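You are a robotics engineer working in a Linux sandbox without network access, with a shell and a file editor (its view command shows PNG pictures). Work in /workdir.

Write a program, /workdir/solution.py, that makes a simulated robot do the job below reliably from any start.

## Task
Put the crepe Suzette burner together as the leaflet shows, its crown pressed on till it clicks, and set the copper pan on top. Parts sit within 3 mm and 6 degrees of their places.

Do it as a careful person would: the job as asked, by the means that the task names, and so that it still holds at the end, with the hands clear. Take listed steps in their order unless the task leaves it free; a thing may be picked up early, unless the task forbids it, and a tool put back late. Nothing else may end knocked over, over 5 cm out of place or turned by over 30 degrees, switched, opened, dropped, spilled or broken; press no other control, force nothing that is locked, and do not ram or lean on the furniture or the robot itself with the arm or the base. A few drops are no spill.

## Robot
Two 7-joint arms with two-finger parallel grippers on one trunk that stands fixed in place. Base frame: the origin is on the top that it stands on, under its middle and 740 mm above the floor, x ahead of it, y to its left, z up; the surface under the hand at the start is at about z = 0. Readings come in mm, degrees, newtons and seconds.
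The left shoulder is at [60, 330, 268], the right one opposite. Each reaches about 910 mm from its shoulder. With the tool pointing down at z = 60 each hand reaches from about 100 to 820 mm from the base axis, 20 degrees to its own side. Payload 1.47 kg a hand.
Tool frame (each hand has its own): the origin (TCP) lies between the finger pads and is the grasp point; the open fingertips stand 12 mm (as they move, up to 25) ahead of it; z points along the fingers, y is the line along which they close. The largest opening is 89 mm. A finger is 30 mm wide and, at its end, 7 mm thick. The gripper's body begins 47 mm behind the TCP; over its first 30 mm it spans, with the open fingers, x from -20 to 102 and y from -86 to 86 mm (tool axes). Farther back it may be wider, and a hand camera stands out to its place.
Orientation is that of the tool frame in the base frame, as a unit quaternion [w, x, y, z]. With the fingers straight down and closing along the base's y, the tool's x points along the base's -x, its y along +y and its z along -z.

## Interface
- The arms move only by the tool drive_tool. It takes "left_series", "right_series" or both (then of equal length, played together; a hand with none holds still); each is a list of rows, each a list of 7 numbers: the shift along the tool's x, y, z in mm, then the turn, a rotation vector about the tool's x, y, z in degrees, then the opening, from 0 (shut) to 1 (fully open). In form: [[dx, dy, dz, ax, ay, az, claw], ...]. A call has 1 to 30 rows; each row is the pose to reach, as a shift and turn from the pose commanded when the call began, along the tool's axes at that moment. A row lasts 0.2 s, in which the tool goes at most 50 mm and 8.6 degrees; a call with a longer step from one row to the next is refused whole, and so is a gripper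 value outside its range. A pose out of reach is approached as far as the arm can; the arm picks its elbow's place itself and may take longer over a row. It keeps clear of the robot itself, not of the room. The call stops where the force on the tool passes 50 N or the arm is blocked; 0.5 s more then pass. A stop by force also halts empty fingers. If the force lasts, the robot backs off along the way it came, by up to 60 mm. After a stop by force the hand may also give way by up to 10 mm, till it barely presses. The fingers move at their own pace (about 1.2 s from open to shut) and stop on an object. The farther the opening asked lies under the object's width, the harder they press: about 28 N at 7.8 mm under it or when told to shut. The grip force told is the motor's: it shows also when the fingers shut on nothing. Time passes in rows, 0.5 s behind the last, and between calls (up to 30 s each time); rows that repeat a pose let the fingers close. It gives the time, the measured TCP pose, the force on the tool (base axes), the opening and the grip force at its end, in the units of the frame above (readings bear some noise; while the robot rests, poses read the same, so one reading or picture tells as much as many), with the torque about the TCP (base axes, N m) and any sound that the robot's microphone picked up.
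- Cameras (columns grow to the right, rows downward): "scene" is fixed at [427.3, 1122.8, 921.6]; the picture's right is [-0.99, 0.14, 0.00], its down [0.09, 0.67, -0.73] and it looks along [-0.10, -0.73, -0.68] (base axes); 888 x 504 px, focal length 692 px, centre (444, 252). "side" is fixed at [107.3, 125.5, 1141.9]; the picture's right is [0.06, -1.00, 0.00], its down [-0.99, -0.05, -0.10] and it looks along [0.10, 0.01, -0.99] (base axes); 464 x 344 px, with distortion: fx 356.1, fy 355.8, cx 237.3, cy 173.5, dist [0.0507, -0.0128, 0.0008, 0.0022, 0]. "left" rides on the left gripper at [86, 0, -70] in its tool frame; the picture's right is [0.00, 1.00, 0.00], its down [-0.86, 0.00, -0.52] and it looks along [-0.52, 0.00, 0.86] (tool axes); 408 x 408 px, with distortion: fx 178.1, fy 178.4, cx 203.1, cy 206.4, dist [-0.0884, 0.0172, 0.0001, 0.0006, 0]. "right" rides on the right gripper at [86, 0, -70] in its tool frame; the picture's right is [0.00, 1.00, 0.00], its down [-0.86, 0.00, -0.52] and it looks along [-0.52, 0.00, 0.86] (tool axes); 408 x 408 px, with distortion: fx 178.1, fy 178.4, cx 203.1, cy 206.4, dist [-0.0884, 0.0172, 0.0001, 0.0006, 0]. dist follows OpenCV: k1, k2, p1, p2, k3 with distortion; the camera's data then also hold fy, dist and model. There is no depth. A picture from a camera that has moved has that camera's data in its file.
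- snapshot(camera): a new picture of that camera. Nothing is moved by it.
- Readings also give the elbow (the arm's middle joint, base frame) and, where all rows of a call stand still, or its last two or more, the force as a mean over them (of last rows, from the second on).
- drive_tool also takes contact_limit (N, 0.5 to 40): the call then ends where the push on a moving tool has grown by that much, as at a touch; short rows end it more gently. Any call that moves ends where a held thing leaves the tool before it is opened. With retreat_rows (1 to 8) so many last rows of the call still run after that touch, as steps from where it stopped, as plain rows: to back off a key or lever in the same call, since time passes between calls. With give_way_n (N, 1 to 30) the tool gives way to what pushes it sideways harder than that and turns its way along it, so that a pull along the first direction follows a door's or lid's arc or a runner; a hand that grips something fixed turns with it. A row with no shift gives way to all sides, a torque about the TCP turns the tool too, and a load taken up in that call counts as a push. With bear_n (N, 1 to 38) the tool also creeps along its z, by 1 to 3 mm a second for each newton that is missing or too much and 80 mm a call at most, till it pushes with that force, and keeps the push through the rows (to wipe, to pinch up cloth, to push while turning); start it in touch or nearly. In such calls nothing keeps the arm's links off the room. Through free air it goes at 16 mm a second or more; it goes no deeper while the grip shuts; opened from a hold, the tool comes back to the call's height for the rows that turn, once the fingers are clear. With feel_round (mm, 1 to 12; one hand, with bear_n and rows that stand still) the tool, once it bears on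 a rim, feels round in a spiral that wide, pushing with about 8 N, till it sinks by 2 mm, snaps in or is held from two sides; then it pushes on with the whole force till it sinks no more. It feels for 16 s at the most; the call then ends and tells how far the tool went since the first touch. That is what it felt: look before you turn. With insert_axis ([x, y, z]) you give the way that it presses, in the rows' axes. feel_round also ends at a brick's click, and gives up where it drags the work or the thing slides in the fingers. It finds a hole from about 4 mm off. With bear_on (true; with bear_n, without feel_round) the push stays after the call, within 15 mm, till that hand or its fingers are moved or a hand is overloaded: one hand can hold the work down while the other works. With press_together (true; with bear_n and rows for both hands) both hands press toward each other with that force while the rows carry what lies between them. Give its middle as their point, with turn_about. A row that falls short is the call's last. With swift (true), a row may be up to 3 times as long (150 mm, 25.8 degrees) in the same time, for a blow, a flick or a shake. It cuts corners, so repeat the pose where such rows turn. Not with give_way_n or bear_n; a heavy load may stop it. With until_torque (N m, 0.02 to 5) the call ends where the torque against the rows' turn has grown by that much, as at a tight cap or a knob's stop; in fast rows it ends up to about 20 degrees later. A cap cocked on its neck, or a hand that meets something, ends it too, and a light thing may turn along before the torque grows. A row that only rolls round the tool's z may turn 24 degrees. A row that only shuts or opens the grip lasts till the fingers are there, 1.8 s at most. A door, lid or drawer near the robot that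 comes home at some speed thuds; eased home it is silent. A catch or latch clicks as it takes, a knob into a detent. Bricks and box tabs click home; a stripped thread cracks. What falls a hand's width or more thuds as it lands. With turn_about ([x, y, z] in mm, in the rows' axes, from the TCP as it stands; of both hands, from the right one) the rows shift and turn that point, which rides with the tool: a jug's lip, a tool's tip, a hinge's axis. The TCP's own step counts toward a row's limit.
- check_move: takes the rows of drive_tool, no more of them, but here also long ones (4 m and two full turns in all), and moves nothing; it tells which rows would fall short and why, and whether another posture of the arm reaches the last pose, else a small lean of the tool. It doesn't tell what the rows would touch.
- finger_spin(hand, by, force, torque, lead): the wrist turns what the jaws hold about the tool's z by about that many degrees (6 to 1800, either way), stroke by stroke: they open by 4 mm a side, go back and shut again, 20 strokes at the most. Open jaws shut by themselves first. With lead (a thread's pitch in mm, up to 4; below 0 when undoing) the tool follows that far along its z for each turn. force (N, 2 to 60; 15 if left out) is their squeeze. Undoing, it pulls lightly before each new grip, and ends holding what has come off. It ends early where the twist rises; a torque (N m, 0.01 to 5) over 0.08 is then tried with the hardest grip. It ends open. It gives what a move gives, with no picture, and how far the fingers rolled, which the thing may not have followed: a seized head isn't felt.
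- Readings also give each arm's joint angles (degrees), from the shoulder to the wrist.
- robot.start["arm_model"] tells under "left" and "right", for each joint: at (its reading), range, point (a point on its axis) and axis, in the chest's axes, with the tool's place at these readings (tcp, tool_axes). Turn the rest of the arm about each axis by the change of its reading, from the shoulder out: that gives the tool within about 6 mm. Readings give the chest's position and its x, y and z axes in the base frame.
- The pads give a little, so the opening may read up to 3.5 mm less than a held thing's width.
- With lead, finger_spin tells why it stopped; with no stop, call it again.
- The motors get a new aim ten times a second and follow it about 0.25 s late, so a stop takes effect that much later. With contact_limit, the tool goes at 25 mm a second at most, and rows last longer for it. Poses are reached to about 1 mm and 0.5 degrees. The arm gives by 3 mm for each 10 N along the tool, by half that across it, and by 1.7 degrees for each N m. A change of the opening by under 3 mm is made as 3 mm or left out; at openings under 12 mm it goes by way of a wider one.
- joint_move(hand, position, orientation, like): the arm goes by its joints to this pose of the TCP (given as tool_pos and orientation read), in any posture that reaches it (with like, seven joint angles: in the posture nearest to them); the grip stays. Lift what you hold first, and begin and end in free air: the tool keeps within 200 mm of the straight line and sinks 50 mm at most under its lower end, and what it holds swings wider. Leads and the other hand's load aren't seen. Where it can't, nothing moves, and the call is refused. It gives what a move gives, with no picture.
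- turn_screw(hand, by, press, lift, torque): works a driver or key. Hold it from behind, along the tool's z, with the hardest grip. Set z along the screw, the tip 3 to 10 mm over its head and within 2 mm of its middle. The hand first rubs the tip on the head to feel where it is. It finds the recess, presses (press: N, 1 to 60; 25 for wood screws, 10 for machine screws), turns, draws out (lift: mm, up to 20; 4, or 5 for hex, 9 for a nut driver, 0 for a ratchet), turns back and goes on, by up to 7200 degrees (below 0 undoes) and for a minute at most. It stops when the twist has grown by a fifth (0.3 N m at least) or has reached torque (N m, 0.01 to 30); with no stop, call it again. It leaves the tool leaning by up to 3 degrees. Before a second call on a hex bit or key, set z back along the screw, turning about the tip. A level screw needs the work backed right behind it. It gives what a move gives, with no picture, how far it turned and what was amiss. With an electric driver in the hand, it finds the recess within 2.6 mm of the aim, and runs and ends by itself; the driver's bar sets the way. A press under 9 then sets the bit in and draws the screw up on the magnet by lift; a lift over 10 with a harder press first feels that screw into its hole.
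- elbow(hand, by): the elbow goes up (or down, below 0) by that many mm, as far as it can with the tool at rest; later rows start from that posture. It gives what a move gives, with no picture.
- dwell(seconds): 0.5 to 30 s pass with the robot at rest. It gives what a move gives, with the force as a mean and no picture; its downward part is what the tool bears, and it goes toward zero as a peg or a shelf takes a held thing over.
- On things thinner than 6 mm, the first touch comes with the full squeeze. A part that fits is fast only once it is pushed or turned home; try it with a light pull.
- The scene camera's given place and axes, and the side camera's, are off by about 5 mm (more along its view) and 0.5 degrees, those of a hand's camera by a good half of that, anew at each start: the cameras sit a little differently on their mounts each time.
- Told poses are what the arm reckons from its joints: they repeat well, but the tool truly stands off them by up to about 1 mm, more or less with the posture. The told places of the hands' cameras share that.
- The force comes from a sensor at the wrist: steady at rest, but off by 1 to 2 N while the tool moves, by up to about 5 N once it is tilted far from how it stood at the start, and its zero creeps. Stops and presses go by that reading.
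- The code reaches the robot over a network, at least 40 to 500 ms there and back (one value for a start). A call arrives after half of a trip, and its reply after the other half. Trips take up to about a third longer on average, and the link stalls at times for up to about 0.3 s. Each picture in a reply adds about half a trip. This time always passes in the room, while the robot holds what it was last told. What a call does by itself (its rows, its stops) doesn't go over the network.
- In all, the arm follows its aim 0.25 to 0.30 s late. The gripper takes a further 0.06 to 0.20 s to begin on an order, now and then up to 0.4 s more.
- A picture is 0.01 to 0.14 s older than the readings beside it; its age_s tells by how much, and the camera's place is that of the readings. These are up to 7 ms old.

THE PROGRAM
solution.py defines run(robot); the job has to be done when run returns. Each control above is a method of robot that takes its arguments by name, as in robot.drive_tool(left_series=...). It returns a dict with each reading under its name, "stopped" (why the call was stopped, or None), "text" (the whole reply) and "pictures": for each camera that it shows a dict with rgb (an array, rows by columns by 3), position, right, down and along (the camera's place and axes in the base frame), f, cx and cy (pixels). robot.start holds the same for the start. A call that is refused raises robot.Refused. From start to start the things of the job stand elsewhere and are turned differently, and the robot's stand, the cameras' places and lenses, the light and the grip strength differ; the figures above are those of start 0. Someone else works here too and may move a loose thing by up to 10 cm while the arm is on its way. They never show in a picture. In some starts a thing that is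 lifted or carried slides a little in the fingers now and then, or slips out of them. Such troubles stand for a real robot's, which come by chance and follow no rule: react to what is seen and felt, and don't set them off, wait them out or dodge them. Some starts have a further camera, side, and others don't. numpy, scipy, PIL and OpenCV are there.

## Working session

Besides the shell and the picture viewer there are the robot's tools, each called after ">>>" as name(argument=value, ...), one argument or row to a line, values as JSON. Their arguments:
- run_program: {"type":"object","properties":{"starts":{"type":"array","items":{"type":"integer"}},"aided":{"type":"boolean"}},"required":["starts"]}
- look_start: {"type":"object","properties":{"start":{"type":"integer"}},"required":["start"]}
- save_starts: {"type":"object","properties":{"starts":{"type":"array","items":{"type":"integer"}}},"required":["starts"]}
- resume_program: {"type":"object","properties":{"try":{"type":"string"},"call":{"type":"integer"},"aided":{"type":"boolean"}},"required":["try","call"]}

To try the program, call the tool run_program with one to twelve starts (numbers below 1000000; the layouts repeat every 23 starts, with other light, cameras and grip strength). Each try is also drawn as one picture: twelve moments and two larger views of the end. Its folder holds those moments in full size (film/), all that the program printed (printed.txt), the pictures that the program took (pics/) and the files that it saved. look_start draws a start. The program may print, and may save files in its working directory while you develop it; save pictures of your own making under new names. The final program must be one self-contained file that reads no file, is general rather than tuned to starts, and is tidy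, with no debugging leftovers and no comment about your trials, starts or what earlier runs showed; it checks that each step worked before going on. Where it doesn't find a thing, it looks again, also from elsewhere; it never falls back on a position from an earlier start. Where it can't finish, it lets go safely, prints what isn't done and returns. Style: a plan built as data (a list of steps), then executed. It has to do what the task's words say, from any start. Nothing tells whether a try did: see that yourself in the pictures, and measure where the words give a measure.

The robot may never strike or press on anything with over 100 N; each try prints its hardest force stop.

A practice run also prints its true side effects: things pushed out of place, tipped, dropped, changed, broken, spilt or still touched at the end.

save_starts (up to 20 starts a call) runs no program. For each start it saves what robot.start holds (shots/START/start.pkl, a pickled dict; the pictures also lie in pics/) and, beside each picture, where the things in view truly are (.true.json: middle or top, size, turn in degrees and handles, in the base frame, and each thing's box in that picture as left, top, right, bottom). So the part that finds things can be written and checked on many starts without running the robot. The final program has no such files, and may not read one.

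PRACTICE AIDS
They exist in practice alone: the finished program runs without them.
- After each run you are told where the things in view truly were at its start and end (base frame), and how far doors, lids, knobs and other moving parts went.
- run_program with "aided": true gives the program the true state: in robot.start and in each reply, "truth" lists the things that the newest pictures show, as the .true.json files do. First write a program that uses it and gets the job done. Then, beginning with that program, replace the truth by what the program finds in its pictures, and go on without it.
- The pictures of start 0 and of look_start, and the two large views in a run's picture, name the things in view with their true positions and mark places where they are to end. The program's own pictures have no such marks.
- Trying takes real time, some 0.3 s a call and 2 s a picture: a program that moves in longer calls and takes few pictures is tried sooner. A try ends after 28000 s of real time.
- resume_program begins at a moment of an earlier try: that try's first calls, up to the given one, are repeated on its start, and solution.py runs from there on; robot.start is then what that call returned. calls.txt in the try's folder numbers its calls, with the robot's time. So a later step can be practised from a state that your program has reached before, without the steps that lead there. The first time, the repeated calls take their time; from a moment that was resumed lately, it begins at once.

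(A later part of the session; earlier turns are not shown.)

```bash
cd /workdir && cat src/d_vision.py
```

```text
# ----------------------------------------------------------------------------
# Seeing: things are picked out on charts of the table, then fitted by their edges
# ----------------------------------------------------------------------------

FAR = 1e5
SURE = 0.33               # the score of a fit that bears out a thing where it was expected
CLEAR, FOUND = 0.58, 0.45  # merits of a fit in a search: beyond doubt, and enough if there is no better
LEANS = np.array([turn(Z, way) @ turn(X, lean) @ turn(Z, -way) for lean in range(0, 49, 12)
                  for way in np.linspace(0, 360, lean // 2 or 1, endpoint=False)])
JOSTLES = np.array([upright(1.3 * x, 1.3 * y, 0, 4 * yaw) for x, y, yaw in product((-1, 0, 1), repeat=3)])


def edge_tensor(image, blur):
    """The products of the colour gradients, as three channels."""
    smooth = cv2.GaussianBlur(image, (0, 0), blur)
    dx, dy = (cv2.Sobel(smooth, -1, *order, scale=0.125) for order in ((1, 0), (0, 1)))
    return np.dstack([(a * b) @ np.full(3, 1 / 3, np.float32) for a, b in ((dx, dx), (dx, dy), (dy, dy))])


def sample(image, places, how=cv2.INTER_LINEAR):
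    return cv2.remap(image, places.astype(np.float32), None, how)


def edge_fields(tensor, faint, spreads):
    """Thinned edges as two channels, the cosine and sine of twice their direction, blurred by each spread."""
    doubled = tensor[..., 2] - tensor[..., 0] - 2j * tensor[..., 1]
    strength, across = np.sqrt(abs(doubled)), np.angle(-doubled) / 2
    places = np.dstack(np.indices(strength.shape, np.float32)[::-1])
    step = np.dstack([np.cos(across), np.sin(across)])
    crest = (strength >= sample(strength, places + step)) & (strength > sample(strength, places - step))
    doubled *= crest / (strength**2 + faint**2)
    field = np.dstack([doubled.real, doubled.imag])
    return [cv2.GaussianBlur(field, (0, 0), spread) * (2.3 * spread) for spread in spreads]


def doubled_direction(directions):
    x, y = np.moveaxis(directions, -1, 0)[:2]
    return np.stack([x * x - y * y, 2 * x * y], -1) / (x * x + y * y + 1e-12)[..., None]


def gripper_solid(gap):
    def solid(x, y, z):
        back, aside = finger_reach(gap) + 2 - z, abs(y) - gap / 2
        finger = (abs(x) < 17) & between(back, 0, 90) & between(aside, -1, np.interp(back, [25, 60], [11, 44]))
        links = (abs(x) < 17) & (back > 48) & between(aside, -14, 0)
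        return finger | links | (abs(x) < 30) & (abs(y) < 62) & between(z, -140, -38)
    return solid


def camera_pose(picture):
    axes = Rotation.from_matrix(np.c_[picture["right"], picture["down"], picture["along"]])
    return frame(picture["position"], axes.as_matrix())


class View:
    """One picture, with its camera and with the parts of the robot that are in its way."""

    def __init__(self, picture, mount, robot_balls, tool=None, gap=FULL_GAP):
        self.rgb = np.asarray(picture["rgb"], np.uint8)
        self.told = camera_pose(picture)
        self.pose = self.told @ mount
        self.focal = np.float32([picture["f"], picture.get("fy", picture["f"])])
        self.centre = np.float32([picture["cx"], picture["cy"]])
        self.distortion = np.float32(picture.get("dist", np.zeros(5)))
        self.tool = tool
        self.screens = [] if tool is None else [(tool, gripper_solid(gap))]
        self.depth = self.clear_depth(robot_balls)
        if tool is not None:
            robot_balls = np.vstack([robot_balls, placed_balls(tool, gripper_balls(gap)[:-3])])
        self.open = np.float32(self.clear_depth(robot_balls) == FAR)
        self.zoom = 1 if tool is None else 2
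        enlarged = cv2.resize(np.float32(self.rgb), None, fx=self.zoom, fy=self.zoom, interpolation=cv2.INTER_CUBIC)
        self.tensor = edge_tensor(enlarged, self.zoom / 2) * self.zoom**2

    @cached_property
    def fields(self):
        """Edges blurred widely and narrowly."""
        return [cv2.resize(field, self.rgb.shape[1::-1], interpolation=cv2.INTER_AREA)
                for field in edge_fields(self.tensor, 3.0, (2.5 * self.zoom, self.zoom))]

    @cached_property
    def lit(self):
        """How far each pixel's surroundings are bright enough for edges to show."""
        grey = cv2.blur(self.rgb.mean(2), (3, 3))
        brightest = cv2.dilate(grey, np.ones((5, 5))) / np.percentile(grey[self.open > 0], 85)
        return np.clip((brightest - 0.12) / 0.16, 0.1, 1).astype(np.float32)

    @cached_property
    def tints(self):
        """How dark and how warm in colour each pixel is beside the table."""
        pixels = self.rgb[self.open > 0]
        low, high = np.percentile(pixels.sum(1), (55, 92))
        table = np.median(pixels[between(pixels.sum(1), low - 1, high + 1)], 0)
        relative = (cv2.GaussianBlur(np.float32(self.rgb), (0, 0), 0.6) + 6) / np.float32(table + 6)
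        warm = np.clip((np.log(relative[..., 0] / relative[..., 2]) - 0.25) / 0.3, 0, 1)
        return {DARK: np.clip((0.62 - relative.mean(2)) / 0.2, 0, 1) * (1 - warm), WARM: warm}

    def pixels(self, points):
        """Where points, given in the camera's frame, lie in the picture."""
        flat = np.clip(points[..., :2] / np.maximum(points[..., 2:], 1), -2.5, 2.5)
        k1, k2, p1, p2, k3 = self.distortion
        r2 = flat[..., :1] ** 2 + flat[..., 1:] ** 2
        skew = np.array([p2, p1])
        bent = flat * (1 + r2 * (k1 + r2 * (k2 + r2 * k3)) + 2 * (flat @ skew)[..., None]) + r2 * skew
        return bent * self.focal + self.centre

    def project(self, poses, edges):
        """The pixels of edge samples, and the step in pixels from one sample to the next."""
        axes = np.swapaxes(poses[..., :3, :3], -1, -2)
        points = edges[:, :3] @ axes + poses[..., None, :3, 3]
        pixels = self.pixels(points)
        return pixels, (self.pixels(points + 0.1 * EDGE_STEP * edges[:, 3:] @ axes) - pixels) * 10

    def clear_depth(self, balls):
        """How far each pixel sees before it meets one of these balls."""
        depth = np.full(self.rgb.shape[:2], FAR, np.float32)
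        centres = carry(inverse(self.pose), balls[:, :3])
        around = circle(6, 0)[:, :3] / 6
        for index in np.argsort(-length(centres)):
            centre, radius = centres[index], balls[index, 3]
            if centre[Z] > 0.7 * radius:
                rim = self.pixels(around @ np.linalg.svd(centre[None])[2][::-1] * radius + centre)
                cv2.fillConvexPoly(depth, cv2.convexHull(rim.round().astype(np.int32)), length(centre))
        return np.pad(depth[3:-3, 3:-3], 3)

    def visible(self, shape, pose, screens):
        """The edges of a shape at this pose that neither it nor anything else hides."""
        eye = self.pose[:3, 3]
        edges = shape.outline(carry(inverse(pose), eye))
        pixels, steps = self.project(inverse(self.pose) @ pose, edges)
        in_front = length(carry(pose, edges[:, :3]) - eye) < sample(self.depth, pixels[None], cv2.INTER_NEAREST)[0]
        edges = edges[in_front & (length(steps) > 0.15)]
        for place, solid in [(pose, shape.solid), *self.screens, *screens]:
            points = carry(inverse(place) @ pose, edges[:, :3])
            rays = carry(inverse(place), eye) - points
            reach = length(rays)[:, None]
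            share = np.minimum(np.linspace(1.5, min(reach.max(initial=2), 330), 170) / reach, 1)
            inside = solid(*(points.T[..., None] + rays.T[..., None] * share).astype(np.float32))
            edges = edges[~inside.any(1)]
        return edges

    def without(self, things):
        """This view with the edges of these things wiped out."""
        view, kept = copy(self), np.ones(self.tensor.shape[:2], np.float32)
        for thing in things:
            pixels, steps = self.project(inverse(self.pose) @ thing.pose, self.visible(thing.shape, thing.pose, ()))
            dashes = (pixels[:, None] + steps[:, None] * [[-0.5], [0.5]] + 0.5) * self.zoom
            cv2.polylines(kept, list(np.int32(dashes)), False, 0, 3 * self.zoom)
        view.tensor = self.tensor * cv2.GaussianBlur(kept, (0, 0), 1)[..., None]
        vars(view).pop("fields", None)
        return view

    def seek(self, pixels, normals, reach):
        """How far along each normal the picture has an edge, and how distinct it is."""
        offsets = np.arange(-reach, reach + 0.01, 0.25)
        places = (pixels[:, None] + offsets[:, None] * normals[:, None]) * self.zoom + (self.zoom - 1) / 2
        xx, xy, yy = np.moveaxis(sample(self.tensor, places, cv2.INTER_CUBIC), -1, 0)
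        a, b = normals[:, :1], normals[:, 1:]
        across = np.sqrt(np.maximum(xx * a * a + 2 * xy * a * b + yy * b * b, 0))
        along = np.sqrt(np.maximum(xx + yy - across**2, 0))[:, 1:-1]
        before, here, after = across[:, :-2], across[:, 1:-1], across[:, 2:]
        crest = (here > before) & (here >= after) & (here > 2.5) & (here > 2 * along)
        merit = crest * np.sqrt(here) * np.exp(-2 * (offsets[1:-1] / reach) ** 2)
        best = np.arange(len(pixels)), merit.argmax(1)
        bend = np.minimum(before[best] - 2 * here[best] + after[best], -1e-6)
        between_samples = np.clip(0.125 * (before[best] - after[best]) / bend, -0.25, 0.25)
        return offsets[1:-1][best[1]] + between_samples, crest[best] * np.minimum(here[best] / 10, 1)


def adjust(sights, seen_from, spread, reaches=(3, 2, 1.5, 1.25)):
    """Fit some numbers so that edges meet the pictures; also tell how much of each sight then does.

    A sight is a view with the edges that show in it. seen_from(view, numbers) gives their pose
    in that camera, and spread how far from zero the numbers may be expected.
    """
    numbers, nudges = np.zeros(len(spread)), np.eye(len(spread)) * 0.01
    for reach in reaches:
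        rows = []
        for view, edges in sights:
            poses = np.array([seen_from(view, numbers + nudge) for nudge in [0, *nudges]])
            pixels, steps = view.project(poses, edges)
            normals = steps[0, :, ::-1] * (1, -1) / length(steps[0])[:, None]
            offsets, distinct = view.seek(pixels[0], normals, reach)
            slopes = ((pixels[1:] - pixels[0]) * normals).sum(-1).T / 0.01
            extent = np.minimum(length(steps[0]) / 2, 1) * sample(view.lit, pixels[:1])[0]
            rows.append((slopes, offsets, distinct, extent))
        slopes, offsets, distinct, _ = map(np.concatenate, zip(*rows))
        worth = np.concatenate([extent / (1 + extent.sum() / 60) for *_, extent in rows])
        change, prior = np.zeros(len(spread)), np.diag(1 / np.square(spread))
        for _ in range(5):
            weights = worth * distinct / (0.2 + (offsets - slopes @ change) ** 2 * (1.6 / reach) ** 2)
            weighted = slopes.T * weights
            change = np.linalg.solve(weighted @ slopes + prior, weighted @ offsets - prior @ numbers)
        numbers = numbers + change
    tallies = [(extent @ ((distinct > 0) & (abs(offsets - slopes @ change) < 0.6)), extent.sum())
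               for slopes, offsets, distinct, extent in rows]
    return numbers, np.array(tallies)


def agreement(sights, poses, sharp):
    """How well the edges of the sights lie on edges in the pictures, for each of many poses."""
    total, extent = np.zeros(len(poses)), 10.0
    for view, edges in sights:
        pixels, steps = view.project(inverse(view.pose) @ poses, edges[::1 + len(edges) // 300])
        field = sample(view.fields[sharp], pixels)
        weights = np.minimum(length(steps[0]) / 2, 1)
        total += np.minimum((field * doubled_direction(steps)).sum(-1), 1) @ weights
        extent += weights.sum()
    return total / extent


@dataclass
class Fit:
    pose: np.ndarray
    score: float           # the share of its visible edges that the pictures bear out
    extent: float          # how much of its edges is visible, in pairs of pixels
    likeness: float = 0.0  # how much its place on a chart looked like it

    @property
    def merit(self):
        return self.score * self.extent / (self.extent + 25)

    @property
    def promise(self):
        return self.score + self.likeness

    def __lt__(self, other):
        return self.score < other.score


def sights_of(shape, pose, views, screens):
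    sights = [(view, view.visible(shape, pose, screens)) for view in views]
    return [sight for sight in sights if len(sight[1]) > 3]


def fit(shape, pose, views, spread, screens=(), pivot=None, hunt=True):
    """Fit a shape's pose. It may be off by about `spread`, a twist about the pivot frame."""
    pivot = pose if pivot is None else pivot
    spread = np.maximum(spread, 0.01)
    local = inverse(pivot) @ pose
    sights = sights_of(shape, pose, views, screens)
    if sights and hunt:
        best, chance = np.zeros(6), np.random.default_rng(0)
        for scale, sharp in ((1, 0), (0.5, 0), (0.3, 1), (0.12, 1)):
            twists = best + np.vstack([np.zeros(6), chance.normal(0, scale * spread, (300, 6))])
            merit = agreement(sights, pivot @ from_twist(twists) @ local, sharp)
            best = twists[(merit - 0.004 * length(twists / spread) ** 2).argmax()]
        local = from_twist(best) @ local
        sights = sights_of(shape, pivot @ local, views, screens)
    if not sights:
        return Fit(pose, 0.0, 0.0)
    twist, tallies = adjust(sights, lambda view, twist: inverse(view.pose) @ pivot @ from_twist(twist) @ local,
                            spread, (2, 1.5, 1.25, 1.25))
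    matched, extent = tallies.sum(0)
    return Fit(pivot @ from_twist(twist) @ local, matched / (extent + 3), extent)


def plainest(fits, slack=0.06):
    """The first of some ever freer fits that is about as good as the best."""
    return next(found for found in fits if found.score > max(fits).score - slack - 7 / (found.extent + 20))


def clearest(fits):
    """The first of some fits that is beyond doubt, or else the best."""
    best = Fit(UPRIGHT, 0.0, 0.0)
    for found in fits:
        best = found if found.merit > best.merit else best
        if best.merit > CLEAR:
            break
    return best


def best_turn(shape, pose, views, screens):
    """The pose, turned about its own upright to where the shape's edges agree best."""
    coarse = [pose @ turn(Z, yaw) for yaw in range(0, 360, 30)]
    fine = frame(np.zeros((15, 3)), spin(Z, np.arange(-14, 15, 2)))
    merits = [agreement(sights_of(shape, middle, views, screens), middle @ fine, 0) for middle in coarse]
    i, j = np.unravel_index(np.argmax(merits), np.shape(merits))
    return coarse[i] @ fine[j]


def mounting(shape, views, poses, screens):
    """How a hand's camera truly sits, from the poses that one thing seemed to have in its views."""
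    spread = np.array([2, 2, 3, 0.2, 0.2, 0.2, 8, 8, 0.15, 0.05, 0.05, 4])
    sights = [(view, view.visible(shape, pose, screens)) for view, pose in zip(views, poses)]

    def seen_from(view, numbers):
        return inverse(view.told @ from_twist(numbers[:6])) @ stand @ from_twist(numbers[6:])

    def misfit(numbers):
        return np.concatenate([numbers / spread] + [
            np.subtract(*view.project(np.array([seen_from(view, numbers), inverse(view.pose) @ pose]),
                                      edges[::10])[0]).ravel() for (view, edges), pose in zip(sights, poses)])

    stand = upright(*poses[-1][:2, 3], 0, yaw_of(poses[-1]))
    rough = least_squares(misfit, np.zeros(12)).x
    rest, tallies = adjust(sights, lambda view, numbers: seen_from(view, rough + numbers), spread)
    return from_twist((rough + rest)[:6]), stand @ from_twist((rough + rest)[6:]), min(np.divide(*tallies.T))


class Chart:
    """What some views show of a stretch of the table, mapped from above at any height."""

    def __init__(self, views, low, high, cell=2.0):
        self.views, self.cell, self.spectra = views, cell, {}
        counts = [next_fast_len(int(span / cell)) for span in np.subtract(high, low)]
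        self.places = np.dstack(np.indices(counts[::-1])[::-1]) * cell + low

    def spectrum(self, kind, z):
        """The evidence for edges or for a tint at this height, ready for correlating."""
        if (kind, z) not in self.spectra:
            total, weights = 0, 0.01
            plane = np.float32(np.dstack([self.places, np.full(self.places.shape[:2], z)]))
            for view in self.views:
                points = cv2.transform(plane, inverse(view.pose)[:3])
                pixels = view.pixels(points)
                footprint = length(points) ** 3 / float(view.focal[0] ** 2 * abs(view.pose[Z, 3] - z))
                weight = sample(view.open, pixels) / footprint
                if kind == EDGE:
                    tensor = edge_tensor(sample(np.float32(view.rgb), pixels, cv2.INTER_CUBIC), 0.7)
                    evidence = edge_fields(tensor, self.cell * 0.8, [1.0])[0] @ np.complex64([1, 1j])
                elif kind == INK:
                    grey = cv2.blur(sample(view.rgb.mean(2), pixels), (3, 3)) + 20
                    paper = cv2.morphologyEx(grey, cv2.MORPH_CLOSE, np.ones((round(100 / self.cell),) * 2))
                    evidence = np.clip((0.88 - grey / paper) / 0.15, 0, 1)
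                else:
                    evidence = sample(view.tints[kind], pixels)
                total, weights = total + weight * evidence, weights + weight
            self.spectra[kind, z] = fft2((total / weights).astype(np.complex64))
        return self.spectra[kind, z]

    def likeness(self, marks, pose):
        """How much each place looks like these marks, if they are posed so about it."""
        total = 0
        for kind, samples, weight in marks:
            samples = moved(pose, samples)
            stencil = np.zeros(self.places.shape[:2], np.complex64)
            columns, rows = np.round(samples[:, :2] / self.cell).astype(int).T
            values = doubled_direction(samples[:, 3:]) @ (1, 1j) if kind == EDGE else 1
            np.add.at(stencil, (rows, columns), values * weight / len(samples))
            total = total + self.spectrum(kind, round(samples[0, Z])) * fft2(stencil).conj()
        return ifft2(total).real

    def candidates(self, shape, allowed, count):
        """The likeliest poses of a shape among the allowed places, with their likeness."""
        yaws = np.arange(0, 360, 4.5)
        ways = [(shape.marks, turn(Z, yaw)) for yaw in yaws[yaws <= (shape.period if shape is not GUARD else 0)]]
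        ways += [(shape.side_marks, turn(Z, yaw) @ side) for side in shape.sides[:2] for yaw in yaws[::2]
                 if shape.side_marks]
        best, best_way = np.full(allowed.shape, -1.0), np.zeros(allowed.shape, int)
        for index, way in enumerate(ways):
            likeness = self.likeness(*way)
            best_way[likeness > best] = index
            best = np.maximum(best, likeness)
        self.spectra.clear()
        best, found = np.where(allowed, best, -1), []
        for _ in range(count):
            peak = np.unravel_index(best.argmax(), best.shape)
            found.append((shift(*self.places[peak]) @ ways[best_way[peak]][1], best[peak]))
            best[length(self.places - self.places[peak]) < 20] = -1
        return found

    def relief(self, things):
        """How high these things stand over each place."""
        heights = np.zeros(self.places.shape[:2], np.float32)
        for thing in things:
            points = carry(thing.pose, thing.shape.edges[:, :3])
            under = between(self.places, points.min(0)[:2] - 2, points.max(0)[:2] + 2).all(-1)
            for z in np.arange(1, points[:, Z].max(), 2):
                local = carry(inverse(thing.pose), np.insert(self.places[under], Z, z, 1))
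                heights[under] = np.maximum(heights[under], (z + 1) * thing.shape.solid(*local.T))
        return heights

    def tumbled(self, shape, relief, middle, count):
        """The likeliest poses of a shape that has fallen near a place and lies as low as the relief lets it."""
        places = self.places[::2, ::2][(abs(self.places[::2, ::2] - middle) < 52).all(-1)]
        points = shape.edges[::1 + len(shape.edges) // 150, :3]
        ways = [(turn(Z, yaw) @ side, LEANS if index < 2 else LEANS[:1])
                for index, side in enumerate(shape.sides) for yaw in range(0, 360, 12)]
        ways += [(turn(Z, yaw), LEANS) for yaw in range(0, 360 if shape.period and shape is not GUARD else 1, 8)]
        poses, merits = [], []
        for way, leans in ways:
            leaning = leans @ frame(rotation=way[:3, :3]) @ shift(*-points.mean(0))
            lifts = np.array([
                (sample(relief, (places[:, None] + below[:, :2] - self.places[0, 0]) / self.cell, cv2.INTER_NEAREST)
                 - below[:, Z]).max(1) for below in (carry(lean, points) for lean in leaning)])
            lean, place = np.nonzero((lifts < lifts.min(0) + 4) | (lifts == lifts[0]))
            spots = frame(np.c_[places[place], lifts[lean, place]])
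            sights = [(view, edges[::3]) for view, edges in
                      sights_of(shape, shift(*middle, np.median(lifts[0])) @ leaning[0], self.views, ())]
            rough = agreement(sights, spots @ leaning[lean], 0)
            best = np.argsort(-rough)[:15]
            poses.append(np.concatenate(spots[best, None] @ JOSTLES @ leaning[lean[best], None]))
            merits.append(np.repeat(rough[best], len(JOSTLES)) / 3 + agreement(sights, poses[-1], 1))
        poses, merits = np.vstack(poses), np.concatenate(merits)
        for _ in range(count):
            best = poses[merits.argmax()]
            merits[length((poses - best)[:, :3] @ np.c_[points[::30], np.ones(len(points[::30]))].T).max(1) < 18] = -1
            yield best
```

```bash
cd /workdir && cat src/g_cell.py
```

```text
# ----------------------------------------------------------------------------
# The work cell: what stands where, and how the arms get about and look around in it
# ----------------------------------------------------------------------------

LOOSE_THINGS = Block(shift(), 85, half_x=3000, half_y=3000)  # the layer in which anything may stand
RESTS = np.array([(azimuth, back, 0, elbow, 0, 180 - back - elbow, 0)
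                  for azimuth in (-55, -30, -80, 0, -105, 15, 35)
                  for back, elbow in ((-45, 135), (-20, 115), (-20, 135), (-5, 95), (-5, 125), (10, 70))], float)
TOUCH = 8.0                   # N, the push that counts as a touch
ARM_MARGIN = 10.0             # added where the arms come near each other
SAG = 2.0                     # an arm may stand this much higher or lower than it reckons
FAIR_COST = 25.0
PROMISING, LEAD = 0.6, 0.15   # from afar a fit is believed with this promise and this lead over the next
WINDOWS = sorted(product((0, 100, -100), repeat=2), key=length)  # where around its last place a part may have fallen
TUMBLED = (3, 3, 3, 7, 7, 5)  # the spread of a first guess at how a fallen part lies
ASKEW = [(3, 3, 4, 4, 4, 4), (9, 9, 12, 9, 9, 9)]  # spreads of a part that may not have gone into its place


def level(place, turning, height=0.5):
    """The spread of a thing that stands on a level surface."""
    return np.array([place, place, height, 0.1, 0.1, turning])


class Cell:
    def __init__(self, robot):
        self.robot = robot
        self.hands = [Hand(robot, name) for name in ("left", "right")]
        self.stand = POLE + [block for hand in self.hands for block in hand.arm.pedestal]
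        self.things = []
        self.doubted = set()

    def thing(self, shape):
        return next(thing for thing in self.things if thing.shape is shape)

    def other(self, hand):
        return self.hands[hand is self.hands[0]]

    def riders(self, thing):
        return [rider for rider in self.things if rider.bearer is thing]

    def wanted(self, thing):
        """Whether the job needs this thing: it can do without an empty block."""
        return thing.shape is not RACK or bool(self.riders(thing))

    def neighbours(self, thing):
        return [near for near in self.things if near is not thing and near.bearer is not thing]

    # Moving

    def room(self, hand, without=None, close=False):
        """The blocks that a hand has to keep off, but for the other arm's moving links."""
        other = self.other(hand).arm
        blocks = POLE + other.pedestal + [other.shoulder_room, FENCE]
        for thing in self.things:
            if thing is not without and thing is not hand.load:
                known = close and BASE in (thing.shape, getattr(thing.bearer, "shape", None))
                blocks += [block.placed(thing.pose, 4 if known else 1) for block in thing.shape.bulk]
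        return blocks

    def gaps(self, part, points):
        """How far these points keep from everything but this part."""
        blocks = self.room(self.hands[0], part) + self.hands[0].arm.pedestal
        return np.min([block.distance(points) for block in blocks], 0)

    def openness(self, part, spots):
        """How good these spots on the table are for a part: clear of all else, and near to both hands."""
        return np.minimum(self.gaps(part, spots), 120) - 0.15 * length(spots[:, :2] - (320, 0))

    def free_places(self, part, attitude):
        """Poses in which a part may be set aside on the table."""
        spots = np.array([(x, y, 10) for x in range(200, 561, 30) for y in range(-300, 301, 30)])
        merits = self.openness(part, spots)
        poses = [upright(*spot[:2], 0, yaw) @ attitude
                 for spot in spots[np.argsort(-merits)[:9:3]] for yaw in range(0, 360, 30)]
        return [pose for pose in poses if self.gaps(part, carry(pose, part.shape.edges[::5, :3])).min() > 15]

    def handle_room(self, shape, pose):
        """How far the end of a part's handle keeps from the robot's stand and from the leaflet, on its way down."""
        leaflet = self.thing(LEAFLET)
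        blocks = self.stand + [block.placed(leaflet.pose) for block in LEAFLET.bulk if block.least < 0]
        end = carry(pose, shape.edges[shape.edges[:, X] > 110, :3])
        return min(block.distance(np.vstack([end, end + (0, 0, 45)])).min() for block in blocks)

    @staticmethod
    def arm_blocks(hand, joints):
        centres, radii = hand.arm.balls(joints, gripper_balls(FULL_GAP))
        return [Block(shift(*centre) @ shift(z=-radius), 2 * radius, radius)
                for centre, radius in zip(centres, radii + ARM_MARGIN) if radius > 15 + ARM_MARGIN]

    def air(self, hand):
        """The blocks that bound the free air in which an arm travels."""
        other = self.other(hand)
        return self.room(hand) + [LOOSE_THINGS] + self.arm_blocks(other, other.joints)

    def travel(self, hand, joints):
        """Take an arm through free air to a posture."""
        hand.withdraw()
        hand.free_height = 0.0
        for _ in range(4):
            path = hand.arm.path(hand.joints, joints, hand.balls(), self.air(hand))
            if path is None:
                break
            if hand.follow(path):
                return
        raise Trouble(f"there is no way through for the {hand.name} arm")

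    def convey(self, hand, joints):
        """Take an arm with its load to a posture, as low over the table as the things on it allow."""
        arm, balls, air = hand.arm, hand.balls(), self.air(hand)
        room = [block for block in air if block is not LOOSE_THINGS]
        if arm.clearance(hand.joints, balls, room) < 5:
            hand.withdraw()
        raised = arm.nearest(shift(z=max(hand.free_height - hand.pose[Z, 3], 0)) @ hand.pose, hand.joints)
        guide = raised is not None and arm.path(raised, joints, balls, air)
        path = guide and arm.low_path([hand.joints, *guide], balls, room)
        if path:
            hand.free_height = max(hand.free_height, arm.tool(joints)[Z, 3])
        if not (path and hand.follow(path)):
            self.travel(hand, joints)

    def rest(self, hand, passing):
        """Where an arm may stay folded up, clear of these postures of the other; None if it does already."""
        rests, balls = np.vstack([hand.joints, RESTS]), gripper_balls(FULL_GAP)
        spare = hand.arm.clearance(rests, balls, self.room(hand) + [LOOSE_THINGS])
        spare = np.where(spare > 7, np.minimum(spare + 25, 60), -np.inf)
        for joints in passing:
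            spare = np.minimum(spare, hand.arm.clearance(rests, balls, self.arm_blocks(self.other(hand), joints)))
        spare[0] += (60 if spare[0] > 25 else 5) if length(RESTS - hand.joints).min() < 20 else -np.inf
        best = np.argmax(spare - 0.2 * np.arange(len(rests)))
        return rests[best] if best else None

    def make_way(self, hand, stances=()):
        """Fold the other arm up, so that this one can take these stances."""
        other = self.other(hand)
        if not hand.load:
            hand.withdraw()
        other.withdraw()
        stops = [hand.joints] + [found.joints for found in stances]
        rest = self.rest(other, [joints for a, b in zip(stops, stops[1:]) for joints in passage(a, b, 25)[1:]])
        if rest is None:
            return
        if (other.arm.clearance(rest, other.balls(), self.arm_blocks(hand, hand.joints)) < 20
                or other.arm.path(other.joints, rest, other.balls(), self.air(other)) is None):
            own = self.rest(hand, np.linspace(other.joints, rest, 6))
            if own is not None:
                self.travel(hand, own)
        self.travel(other, rest)

    def reach_over(self, part, top, gap):
        """Bring the fingertips of the handier hand over a point on a part. Gives the hand and its pose in touch."""
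        options = []
        for hand, tilt, yaw in product(self.hands, (0, 15, -15, 35), range(0, 360, 15)):
            tool = pinches(upright(*top, yaw), gap, gap, [tilt])[0].tool
            found = hand.mount is not None and stance(hand.arm, tool, -70 * tool[:3, Z], gripper_balls(gap),
                                                      self.room(hand, part, close=True), like=hand.joints)
            options += [(found.cost + abs(tilt) / 5, found, hand)] if found else []
        if not options:
            raise Trouble(f"no hand can reach the {part.shape.name}")
        _, found, hand = min(options, key=lambda option: option[0])
        self.make_way(hand, [found])
        hand.grip(gap)
        self.travel(hand, found.joints)
        return hand, found.tool

    def draw_out(self, part):
        """Put the fingertips on a part that cannot be grasped as it lies, and draw it towards the open table."""
        points = carry(part.pose, part.shape.edges[:, :3])
        top = np.r_[points.mean(0)[:2], points[:, Z].max()]
        ways = circle(50, 0)[:, :3]
        way = ways[np.argmax(self.openness(part, (*top[:2], 10) + ways) + 0.3 * abs(ways @ part.pose[:3, Y]))]
        hand, touching = self.reach_over(part, top, 0)
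        hand.glide(touching @ shift(z=-8), contact_limit=TOUCH)
        hand.glide(touching @ shift(z=top[Z]), pace=2, contact_limit=TOUCH / 2)
        hand.glide(frame(way) @ hand.pose, pace=3, bear_n=TOUCH / 2)
        hand.withdraw()
        part.pose = frame(way) @ part.pose
        self.find_again(part)

    def outlook(self, hand, tools, limit=FAIR_COST):
        """The best stance in free air among these poses of the tool, if there is any."""
        return best_stance(hand.arm, tools, 0, hand.balls(), self.air(hand), limit, hand.joints)

    def look_from(self, hand, joints):
        """The view of a hand's camera in this posture, or None if the arm cannot get there."""
        try:
            self.travel(hand, joints)
        except Lost:
            raise
        except Trouble:
            return None
        return self.look(hand.name)

    def look_over(self, hand, place, heights, slants=(0.2, -0.5)):
        """Views of a place by a hand's camera, from as many sides as there are heights, at the first slant it can."""
        def outlook(above, aside):
            tools = [above @ shift(aside) @ turn(Y, tilt) @ FINGERS_DOWN for tilt in (0, 15, -15)]
            return self.outlook(hand, tools, 12)

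        self.make_way(hand)
        yaws = []
        for height in heights:
            for slant in slants:
                options = {yaw: outlook(upright(*place[:2], height, yaw), slant * height) for yaw in range(0, 360, 20)}
                if any(options.values()):
                    break
            merits = {yaw: abs(wrap(np.subtract(yaws, yaw))).min(initial=120) / 12 - found.cost
                      for yaw, found in options.items() if found}
            for yaw in sorted(merits, key=merits.get, reverse=True)[:3]:
                view = self.look_from(hand, options[yaw].joints)
                if view:
                    yaws.append(yaw)
                    yield view
                    break

    # Looking

    def view(self, camera, picture):
        balls = [block.balls() for block in POLE + self.hands[0].arm.column + self.hands[1].arm.column]
        carrier = None
        for hand in self.hands:
            covering = np.column_stack(hand.arm.balls(hand.joints, gripper_balls(hand.gap)))
            balls.append(covering[:LOWER_BALLS.start] if hand.name == camera else covering)
            carrier = hand if hand.name == camera else carrier
        if carrier is None:
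            return View(picture, np.eye(4), np.vstack(balls))
        carrier.follow_camera(picture)
        mount = np.eye(4) if carrier.mount is None else carrier.mount
        return View(picture, mount, np.vstack(balls), carrier.pose, carrier.gap)

    def look(self, camera):
        return self.view(camera, self.robot.snapshot(camera=camera)["pictures"][camera])

    def screens(self, thing):
        """What stands near enough to hide a thing, apart from its riders."""
        return [(near.pose, near.shape.solid) for near in self.neighbours(thing)
                if length((near.pose - thing.pose)[:3, 3]) < 220]

    def whole(self, thing):
        """The shape of a thing with all that rides on it."""
        riders = [(rider.shape, rider.local) for rider in self.riders(thing)]
        return joined([(thing.shape, np.eye(4))] + riders) if riders else thing.shape

    def match(self, thing, views, spread, pose=None):
        """Fit a thing, with its riders, to these views, from its own pose or from another."""
        pose = thing.pose if pose is None else pose
        attitude = thing.shape.attitude(pose)
        stand = pose @ inverse(attitude)
        if thing.shape.propped(pose) and not thing.bearer:
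            spread = np.maximum(spread, (1, 1, 1, 1.5, 1.5, 1.5))
        elif not thing.bearer:
            stand = upright(*stand[:2, 3], 0, yaw_of(stand))
        spread = np.multiply(spread, (1, 1, 1, 1, 1, bool(thing.shape.period) or attitude is not UPRIGHT))
        return fit(self.whole(thing), stand @ attitude, views, spread, self.screens(thing), stand)

    def measure(self, thing, views, spread):
        """Correct a thing's pose by these views."""
        found = self.match(thing, views, spread)
        if found.score < SURE:
            raise Lost(thing)
        thing.pose = found.pose

    def anchored(self, thing, views):
        """The views that show a thing, each shifted to show it just where it is thought to stand."""
        shown = []
        for view in views:
            found = self.match(thing, [view], level(2, 1, SAG))
            view.pose = frame((thing.pose - found.pose)[:3, 3]) @ view.pose
            shown += [view] if found.score > SURE else []
        if not shown:
            raise Lost(thing)
        return shown

    def seating(self, part, views, tips=()):
        """Fit a part that rides on another: where it is thought to sit, unless it clearly lies askew."""
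        askew = max(self.match(part, views, spread, part.pose @ tip) for spread in ASKEW for tip in [UPRIGHT, *tips])
        return plainest([self.match(part, views, level(1, 1)), askew], 0.15)

    def check_around(self, thing, view):
        """Make sure that the neighbours of a thing have not been moved."""
        for near in self.things:
            if (not near.bearer and near.shape is not LEAFLET and near not in self.doubted
                    and near not in (thing, thing.bearer) and length((near.pose - thing.pose)[:2, 3]) < 260):
                found = self.match(near, [view], level(4, 4))
                if found.score < SURE / 2 and found.extent > 80:
                    self.doubted.add(near)
                    raise Lost(near)

    def confirm(self, thing, views, spread, pose):
        """Fit a thing from a first guess at its pose, which may be wrong about a window or a handle."""
        found = self.match(thing, views, spread, pose)
        if any(part.shape in (GUARD, PAN) for part in [thing] + self.riders(thing)):
            found = self.match(thing, views, spread,
                               best_turn(self.whole(thing), found.pose, views, self.screens(thing)))
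        return found

    def pick_out(self, thing, chart, allowed):
        """Fits of a thing at its likeliest places on a chart, where nothing else stands; the most promising first."""
        points = np.dstack([chart.places, np.full(allowed.shape, 1.0)])
        for block in POLE[:1] + [hand.arm.column[0] for hand in self.hands] + [
                replace(block, bore=0).placed(near.pose) for near in self.neighbours(thing)
                for block in near.shape.bulk]:
            allowed = allowed & (np.maximum(block.distance(points), block.least) > 7)
        leads = []
        for pose, likeness in chart.candidates(thing.shape, allowed, 6):
            pose = min(turns_of(thing.shape, pose), key=lambda turned: abs(yaw_of(inverse(thing.pose) @ turned)))
            leads.append(replace(self.confirm(thing, chart.views, level(3, 4), pose), likeness=likeness))
        return sorted(leads, key=lambda lead: -lead.promise)

    def inspect(self, thing):
        """Look at a thing from close by, to tell which way round it and its riders stand. Gives the views."""
        place = thing.pose[:3, 3]
        height = max([140] + [carry(near.pose, near.shape.edges[:, :3])[:, Z].max() + 56
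                              for near in self.things if length(near.pose[:2, 3] - place[:2]) < 70])
        for hand in sorted(self.hands, key=lambda hand: abs(length(place[:2] - hand.arm.shoulder[:2]) - 380)):
            self.calibrate(hand)
            views = list(self.look_over(hand, place, [height] * 3))
            if views:
                break
        else:
            raise Trouble(f"no hand can look at the {thing.shape.name}")
        self.measure(thing, views, level(4, 4))
        for part in [thing] + self.riders(thing):
            if part.shape.lookalikes and not part.fitted:
                spread = level(1, 1) if lean_of(part.pose) < 5 else TUMBLED
                part.pose = max(self.match(part, views, spread, part.pose @ twin)
                                for twin in [np.eye(4), *part.shape.lookalikes]).pose
        return views

    def sweep(self, azimuths):
        """Views of the whole table: from the fixed cameras and from each hand at these bearings."""
        views = []
        for hand in self.hands:
            self.make_way(hand)
            for azimuth in azimuths:
                foot = shift(*hand.arm.shoulder[:2])
                found = self.outlook(hand, [
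                    foot @ turn(Z, -hand.arm.side * (azimuth + more)) @ upright(reach, 0, 330) @ turn(Y, -8)
                    @ turn(Z, 180) @ FINGERS_DOWN for more, reach in ((0, 330), (0, 260), (-15, 260), (15, 260))])
                views.append(found and self.look_from(hand, found.joints))
        self.make_way(self.hands[0])
        views += [self.look(camera) for camera in self.robot.start["pictures"] if camera in ("scene", "side")]
        return [view for view in views if view]

    def table_chart(self, views):
        chart = Chart(views, (-300, -950), (950, 950), 2.5)
        return chart, between(chart.places[..., X], -150, 800) & (abs(chart.places[..., Y]) < 800)

    def find_again(self, thing):
        """Find a thing that has gone from its place, and which way round it stands."""
        bearer, local = thing.bearer, thing.local
        if bearer:
            thing.ride_on(None)
            try:
                self.search(bearer)
                views = self.inspect(bearer)
            finally:
                thing.bearer, thing.local = bearer, local
            found = self.seating(thing, views, thing.shape.tips)
            if found.score > SURE:
                thing.pose = found.pose
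                return
            thing.ride_on(None)
            thing.fitted = False
        self.search(thing)
        if thing.shape in (GUARD, RACK, SUPPORT):
            self.inspect(thing)

    def search(self, thing):
        """Look for a thing around its last place first, then all over the table."""
        def everywhere():
            yield from self.sightings(thing, thing.pose, WINDOWS)
            leads = self.pick_out(thing, *self.table_chart(self.sweep((95, 50, 0, -45))))
            yield self.close_in(thing, leads, WINDOWS[:1])

        found = clearest(everywhere())
        if found.merit < FOUND:
            raise Trouble(f"the {thing.shape.name} is nowhere to be seen")
        thing.pose = found.pose

    def close_in(self, thing, leads, windows=()):
        """The best fit of a thing from close by, at the places that promise most from afar."""
        return clearest(found for lead in leads[:3] for found in self.sightings(thing, lead.pose, windows))

    def sightings(self, thing, pose, windows):
        """Look around a pose, and give fits of a thing there: as it would stand, then as it might have fallen."""
        place, known = pose[:2, 3], self.neighbours(thing)
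        for hand in sorted(self.hands, key=lambda hand: (not hand.load, length(hand.pose[:2, 3] - place))):
            self.calibrate(hand, thing)
            views = []
            for view in self.look_over(hand, place, (240, 240, 300)):
                views.append(view)
                if len(views) > 1:
                    chart = Chart(views, place - 330, place + 330)
                    leads = self.pick_out(thing, chart, length(chart.places - place) < 170)
                    yield max(leads + [self.match(thing, views, level(3, 3), pose)], key=lambda lead: lead.merit)
            if len(views) > 1 and windows and thing.shape not in (BASE, RACK):
                chart = Chart([view.without(known) for view in views], place - 330, place + 330)
                relief = chart.relief(known)
                for window in windows:
                    best = max(self.confirm(thing, chart.views, TUMBLED, guess)
                               for guess in chart.tumbled(thing.shape, relief, place + window, 12))
                    yield self.match(thing, views, level(1, 1), best.pose)

    def calibrate(self, hand, astray=None):
        """Find out how a hand's camera sits on it, unless that is known, by looking at one thing from all sides."""
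        def awkwardness(thing):
            distance = length(thing.pose[:2, 3] - hand.arm.shoulder[:2])
            return abs(distance - 340) - 130 * (thing.shape is BASE)

        standing = [thing for thing in self.things if thing.shape in (BASE, GUARD, RACK, CROWN, REGULATOR)
                    and not thing.bearer and thing is not astray]
        for thing in sorted(standing, key=awkwardness):
            if hand.mount is not None:
                break
            views, poses = [], []
            lowest = 135 + 50 * any(rider.shape is GUARD for rider in self.riders(thing))
            for view in self.look_over(hand, thing.pose[:3, 3], np.add(lowest, (80, 0, 0, 80, 0))):
                seen = self.match(thing, [view], (5, 5, 4, 0.5, 0.5, 3))
                if seen.score < SURE:
                    raise Lost(thing)
                views.append(view)
                poses.append(seen.pose)
            if len(views) > 3:
                mount, pose, score = mounting(self.whole(thing), views, poses, self.screens(thing))
                if score < SURE:
                    raise Lost(thing)
                hand.mount, thing.pose = mount, pose
```

```bash
cd /workdir && cat src/h_hold.py
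```

```text
# ----------------------------------------------------------------------------
# Handling a part
# ----------------------------------------------------------------------------

HIGH = 110.0        # a hand comes to a part from this far above
LIFT = 28.0         # and lifts it this high before it carries it off
CLOSE_LOOK = 45.0   # the last look at a part is taken from this far above its grasp
HOME = 5.0          # a part that stops no higher than this over its place has gone in
MOST_SLIP = 12.0    # a part that slides further in the fingers as it is lifted is put back and taken anew
MOST_PRYING = 1.0   # so is one that pries them further apart
MOST_SWING = 15.0   # and one that turns further in them on its way
# Spreads of a held part (y between the fingers, z downwards): as it was, sunk, slid and swung, prying them apart.
FAST, SUNK = (0.03, 0.3, 0.03, 0.5, 0.04, 0.5), (0.4, 0.3, 4, 0.5, 1, 0.5)
SWUNG, PRYING = (4.5, 0.3, 4.5, 0.5, 6, 0.5), (2, 1, 2, 4, 3, 2)
NUDGES = [(0, 0.9), (0, -0.9), (1.5, 0), (-1.5, 0), (3, 0), (-3, 0), (0, 1.8), (0, -1.8), (4.5, 0), (-4.5, 0)]


@dataclass
class Hold:
    """One hand's dealings with one part, from taking it to letting it go."""

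    cell: Cell
    hand: Hand
    part: Thing
    grasp: Grasp
    take: Stance
    put: Stance
    cost: float
    released: np.ndarray = None  # the tool's pose when it let go

    @classmethod
    def easiest(cls, cell, parts, places, hover, failed, most):
        """The hand, part and grasp that make for the easiest reach at both ends, if there are any."""
        best = None
        for part, hand in product(parts, cell.hands):
            room = cell.room(hand, part, close=True)
            for grasp in sorted(part.shape.grasps, key=lambda grasp: grasp.cost):
                cost = grasp.cost + 2 * (hand.mount is None) + sum(
                    3 + 5 * (earlier.grasp is grasp) for earlier in failed if earlier.hand is hand)
                limit = (best.cost if best else most) - cost
                take = best_stance(hand.arm, [pose @ grasp.tool for pose in turns_of(part.shape, part.pose)],
                                   HIGH, grasp.balls(grasp.opening), room, limit)
                put = take and best_stance(hand.arm, [pose @ grasp.tool for pose in places],
                                           hover, grasp.balls(grasp.release), room, limit - take.cost, take.joints)
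                if put:
                    best = cls(cell, hand, part, grasp, take, put, cost + take.cost + put.cost)
        return best

    @property
    def goal(self):
        return self.put.tool @ inverse(self.grasp.tool)

    def keeps_level(self):
        """Whether there is a way to carry the part without tipping it."""
        arm, room = self.hand.arm, self.cell.room(self.hand, self.part)
        balls = np.vstack([gripper_balls(self.grasp.width), self.part.shape.balls(inverse(self.grasp.tool))])
        guide = arm.path(self.take.joints, self.put.joints, balls, room + [LOOSE_THINGS])
        return bool(guide and arm.low_path(guide, balls, room))

    def seize(self):
        """Go to the part, look at it twice on the way down, and shut the fingers on it."""
        cell, hand, part, grasp = self.cell, self.hand, self.part, self.grasp
        cell.calibrate(hand)
        if hand.mount is None:
            raise Trouble(f"the {hand.name} hand cannot look at anything from enough sides")
        if not part.shape.period:
            part.pose = self.take.tool @ inverse(grasp.tool)
        cell.make_way(hand, [self.take, self.put])
        hand.grip(grasp.opening)
        cell.travel(hand, self.take.joints)
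        views = [cell.look(hand.name)]
        cell.measure(part.bearer or part, views, level(4, 3))
        cell.check_around(part, views[0])
        back = shift(z=-grasp.inset)
        if not grasp.inset:
            back = frame(CLOSE_LOOK * (part.pose @ grasp.tool)[Z, :3] * (1, 0, 1))
        hand.glide(part.pose @ grasp.tool @ back, contact_limit=TOUCH)
        views.append(cell.look(hand.name))
        cell.measure(part, views[1:], level(1.5, 1.5))
        cell.measure(part, views, level(1, 1))
        hand.glide(part.pose @ grasp.tool, contact_limit=TOUCH)
        if length((hand.pose - part.pose @ grasp.tool)[:3, 3]) < 5:
            hand.grip(0)
            if abs(hand.gap - grasp.width) < 3.5:
                return
            hand.grip(grasp.opening)
        hand.glide(hand.pose @ back)
        raise Trouble(f"the fingers have missed the {part.shape.name}")

    def slide(self, offset):
        """Draw the part along the table, let it go and see where it has come to. The arm lags under the drag."""
        hand, part = self.hand, self.part
        held, asked = inverse(hand.pose) @ part.pose, hand.pose[:3, 3]
        goal = asked + offset
        for _ in range(3):
            short = goal - hand.pose[:3, 3]
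            if length(short) > 3:
                hand.glide(frame(short) @ hand.pose, pace=2)
                asked = asked + short
        part.pose = hand.pose @ held
        hand.glide(frame(hand.pose[:3, 3] - asked) @ hand.pose, pace=2)
        hand.grip(self.grasp.opening)
        hand.withdraw()
        self.cell.measure(part, [self.cell.look(hand.name)], level(6, 4))

    def take_up(self, wary):
        """Lift the part. A wary hand puts it back if it does not stay fast in the fingers."""
        hand, part = self.hand, self.part
        self.seize()
        bearer, pose = part.bearer, part.pose
        part.ride_on(hand)
        part.local[Y, 3] = inverse(self.grasp.tool)[Y, 3]
        hand.load, hand.load_gap = part, hand.gap
        self.look()
        hand.rise(LIFT)
        self.look()
        slip = length((part.local @ self.grasp.tool)[:3, 3])
        if wary and (slip > MOST_SLIP or hand.gap > hand.load_gap + MOST_PRYING):
            self.lower()
            self.let_go(bearer)
            part.pose = pose
            raise Lost(part, "has slid in the fingers")

    def look(self):
        """Take a view, and see from it how the part lies in the fingers: it may have swung or slid."""
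        hand, part = self.hand, self.part
        view = self.cell.look(hand.name)
        pivot = hand.pose @ shift(z=finger_reach(hand.gap) - 10) @ turn(Y, heading(-hand.pose[Z, [Z, X]]))

        def match(spread, sunk=0):
            pose = frame(sunk * pivot[:3, Z]) @ part.pose
            return fit(part.shape, pose, [view], spread, self.cell.screens(part), pivot)

        fits = [match(FAST), match(SUNK), max(match(SWUNG, sunk) for sunk in (0, 9, 18)), match(PRYING)]
        if max(fits).score > SURE:
            part.pose = plainest(fits).pose
        elif fits[0].extent > 100:
            raise Trouble(f"it does not show how the {part.shape.name} lies in the fingers")
        return view

    def set_down(self, place, hover, poise):
        """Carry the part over a place, line it up and lower it. Tells whether it went home."""
        cell, hand, part, grasp = self.cell, self.hand, self.part, self.grasp
        put = best_stance(hand.arm, [pose @ inverse(part.local) for pose in turns_of(part.shape, place.pose)], hover,
                          grasp.balls(grasp.release), cell.room(hand, close=True), 2 * FAIR_COST, hand.joints)
        if put is None and length((place.pose - self.goal)[:3, 3]) < 10:
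            put = self.put
        if put is None:
            raise Trouble(f"the {hand.name} hand cannot reach the place")
        self.put, held, turned = put, part.local, turn(Z, yaw_of(inverse(place.pose) @ put.tool @ part.local))

        def aim(height, nudge=(0, 0)):
            return shift(z=height) @ place.pose @ shift(*nudge) @ turned @ inverse(part.local)

        def look(spread):
            view = self.look()
            if length(to_twist(inverse(held) @ part.local)[3:]) > MOST_SWING:
                raise Trouble(f"the {part.shape.name} has swung round in the fingers")
            if place.bearer:
                cell.measure(place.bearer, [view], spread)

        cell.make_way(hand, [put])
        cell.convey(hand, put.joints)
        look(level(3, 2, SAG))
        for _ in range(3):
            hand.glide(aim(poise), contact_limit=TOUCH)
            look(level(1, 0.7, SAG))
            if length(to_twist(inverse(hand.pose) @ aim(poise))) < 1.5:
                break
        lowest, middle, nudges = np.inf, np.zeros(2), []
        nudge = middle
        while True:
            hand.glide(aim(-6, nudge), pace=3, contact_limit=TOUCH)
            self.look()
            height = part.pose[Z, 3] - place.pose[Z, 3]
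            if height < lowest - 3:
                lowest, middle, nudges = height, nudge, list(NUDGES)
            if height < HOME or height > poise - 2 or not nudges:
                return height < HOME
            nudge = middle + nudges.pop(0)
            hand.glide(aim(height + 4, nudge), pace=3)

    def lower(self):
        """Bring the part straight down till it rests on something."""
        hand = self.hand
        height = carry(self.part.pose, self.part.shape.edges[:, :3])[:, Z].min()
        hand.glide(shift(z=-height - 6) @ hand.pose, pace=5, contact_limit=TOUCH)

    def let_go(self, bearer):
        hand, grasp = self.hand, self.grasp
        self.part.ride_on(bearer)
        hand.load, self.released = None, hand.pose
        hand.grip(grasp.release)
        if grasp.inset:
            hand.glide(hand.pose @ shift(z=-grasp.inset))

    def nudge_to(self, pose):
        """Take the part again just as it was let go, and draw it a little way to a pose. Tells whether it could."""
        cell, hand, part, grasp = self.cell, self.hand, self.part, self.grasp
        if self.released is None or length((self.released - part.pose @ grasp.tool)[:3, 3]) > 12:
            return False
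        cell.travel(hand, self.put.joints)
        cell.anchored(part.bearer, [cell.look(hand.name)])
        for back in (grasp.inset, 0):
            hand.glide(self.released @ shift(z=-back), contact_limit=TOUCH)
        reached = length((hand.pose - self.released)[:3, 3]) < 4
        if reached:
            hand.grip(0)
            held = inverse(hand.pose) @ part.pose
            hand.glide(pose @ inverse(held), pace=1, contact_limit=TOUCH)
            part.pose = hand.pose @ held
        self.let_go(part.bearer)
        return reached
```

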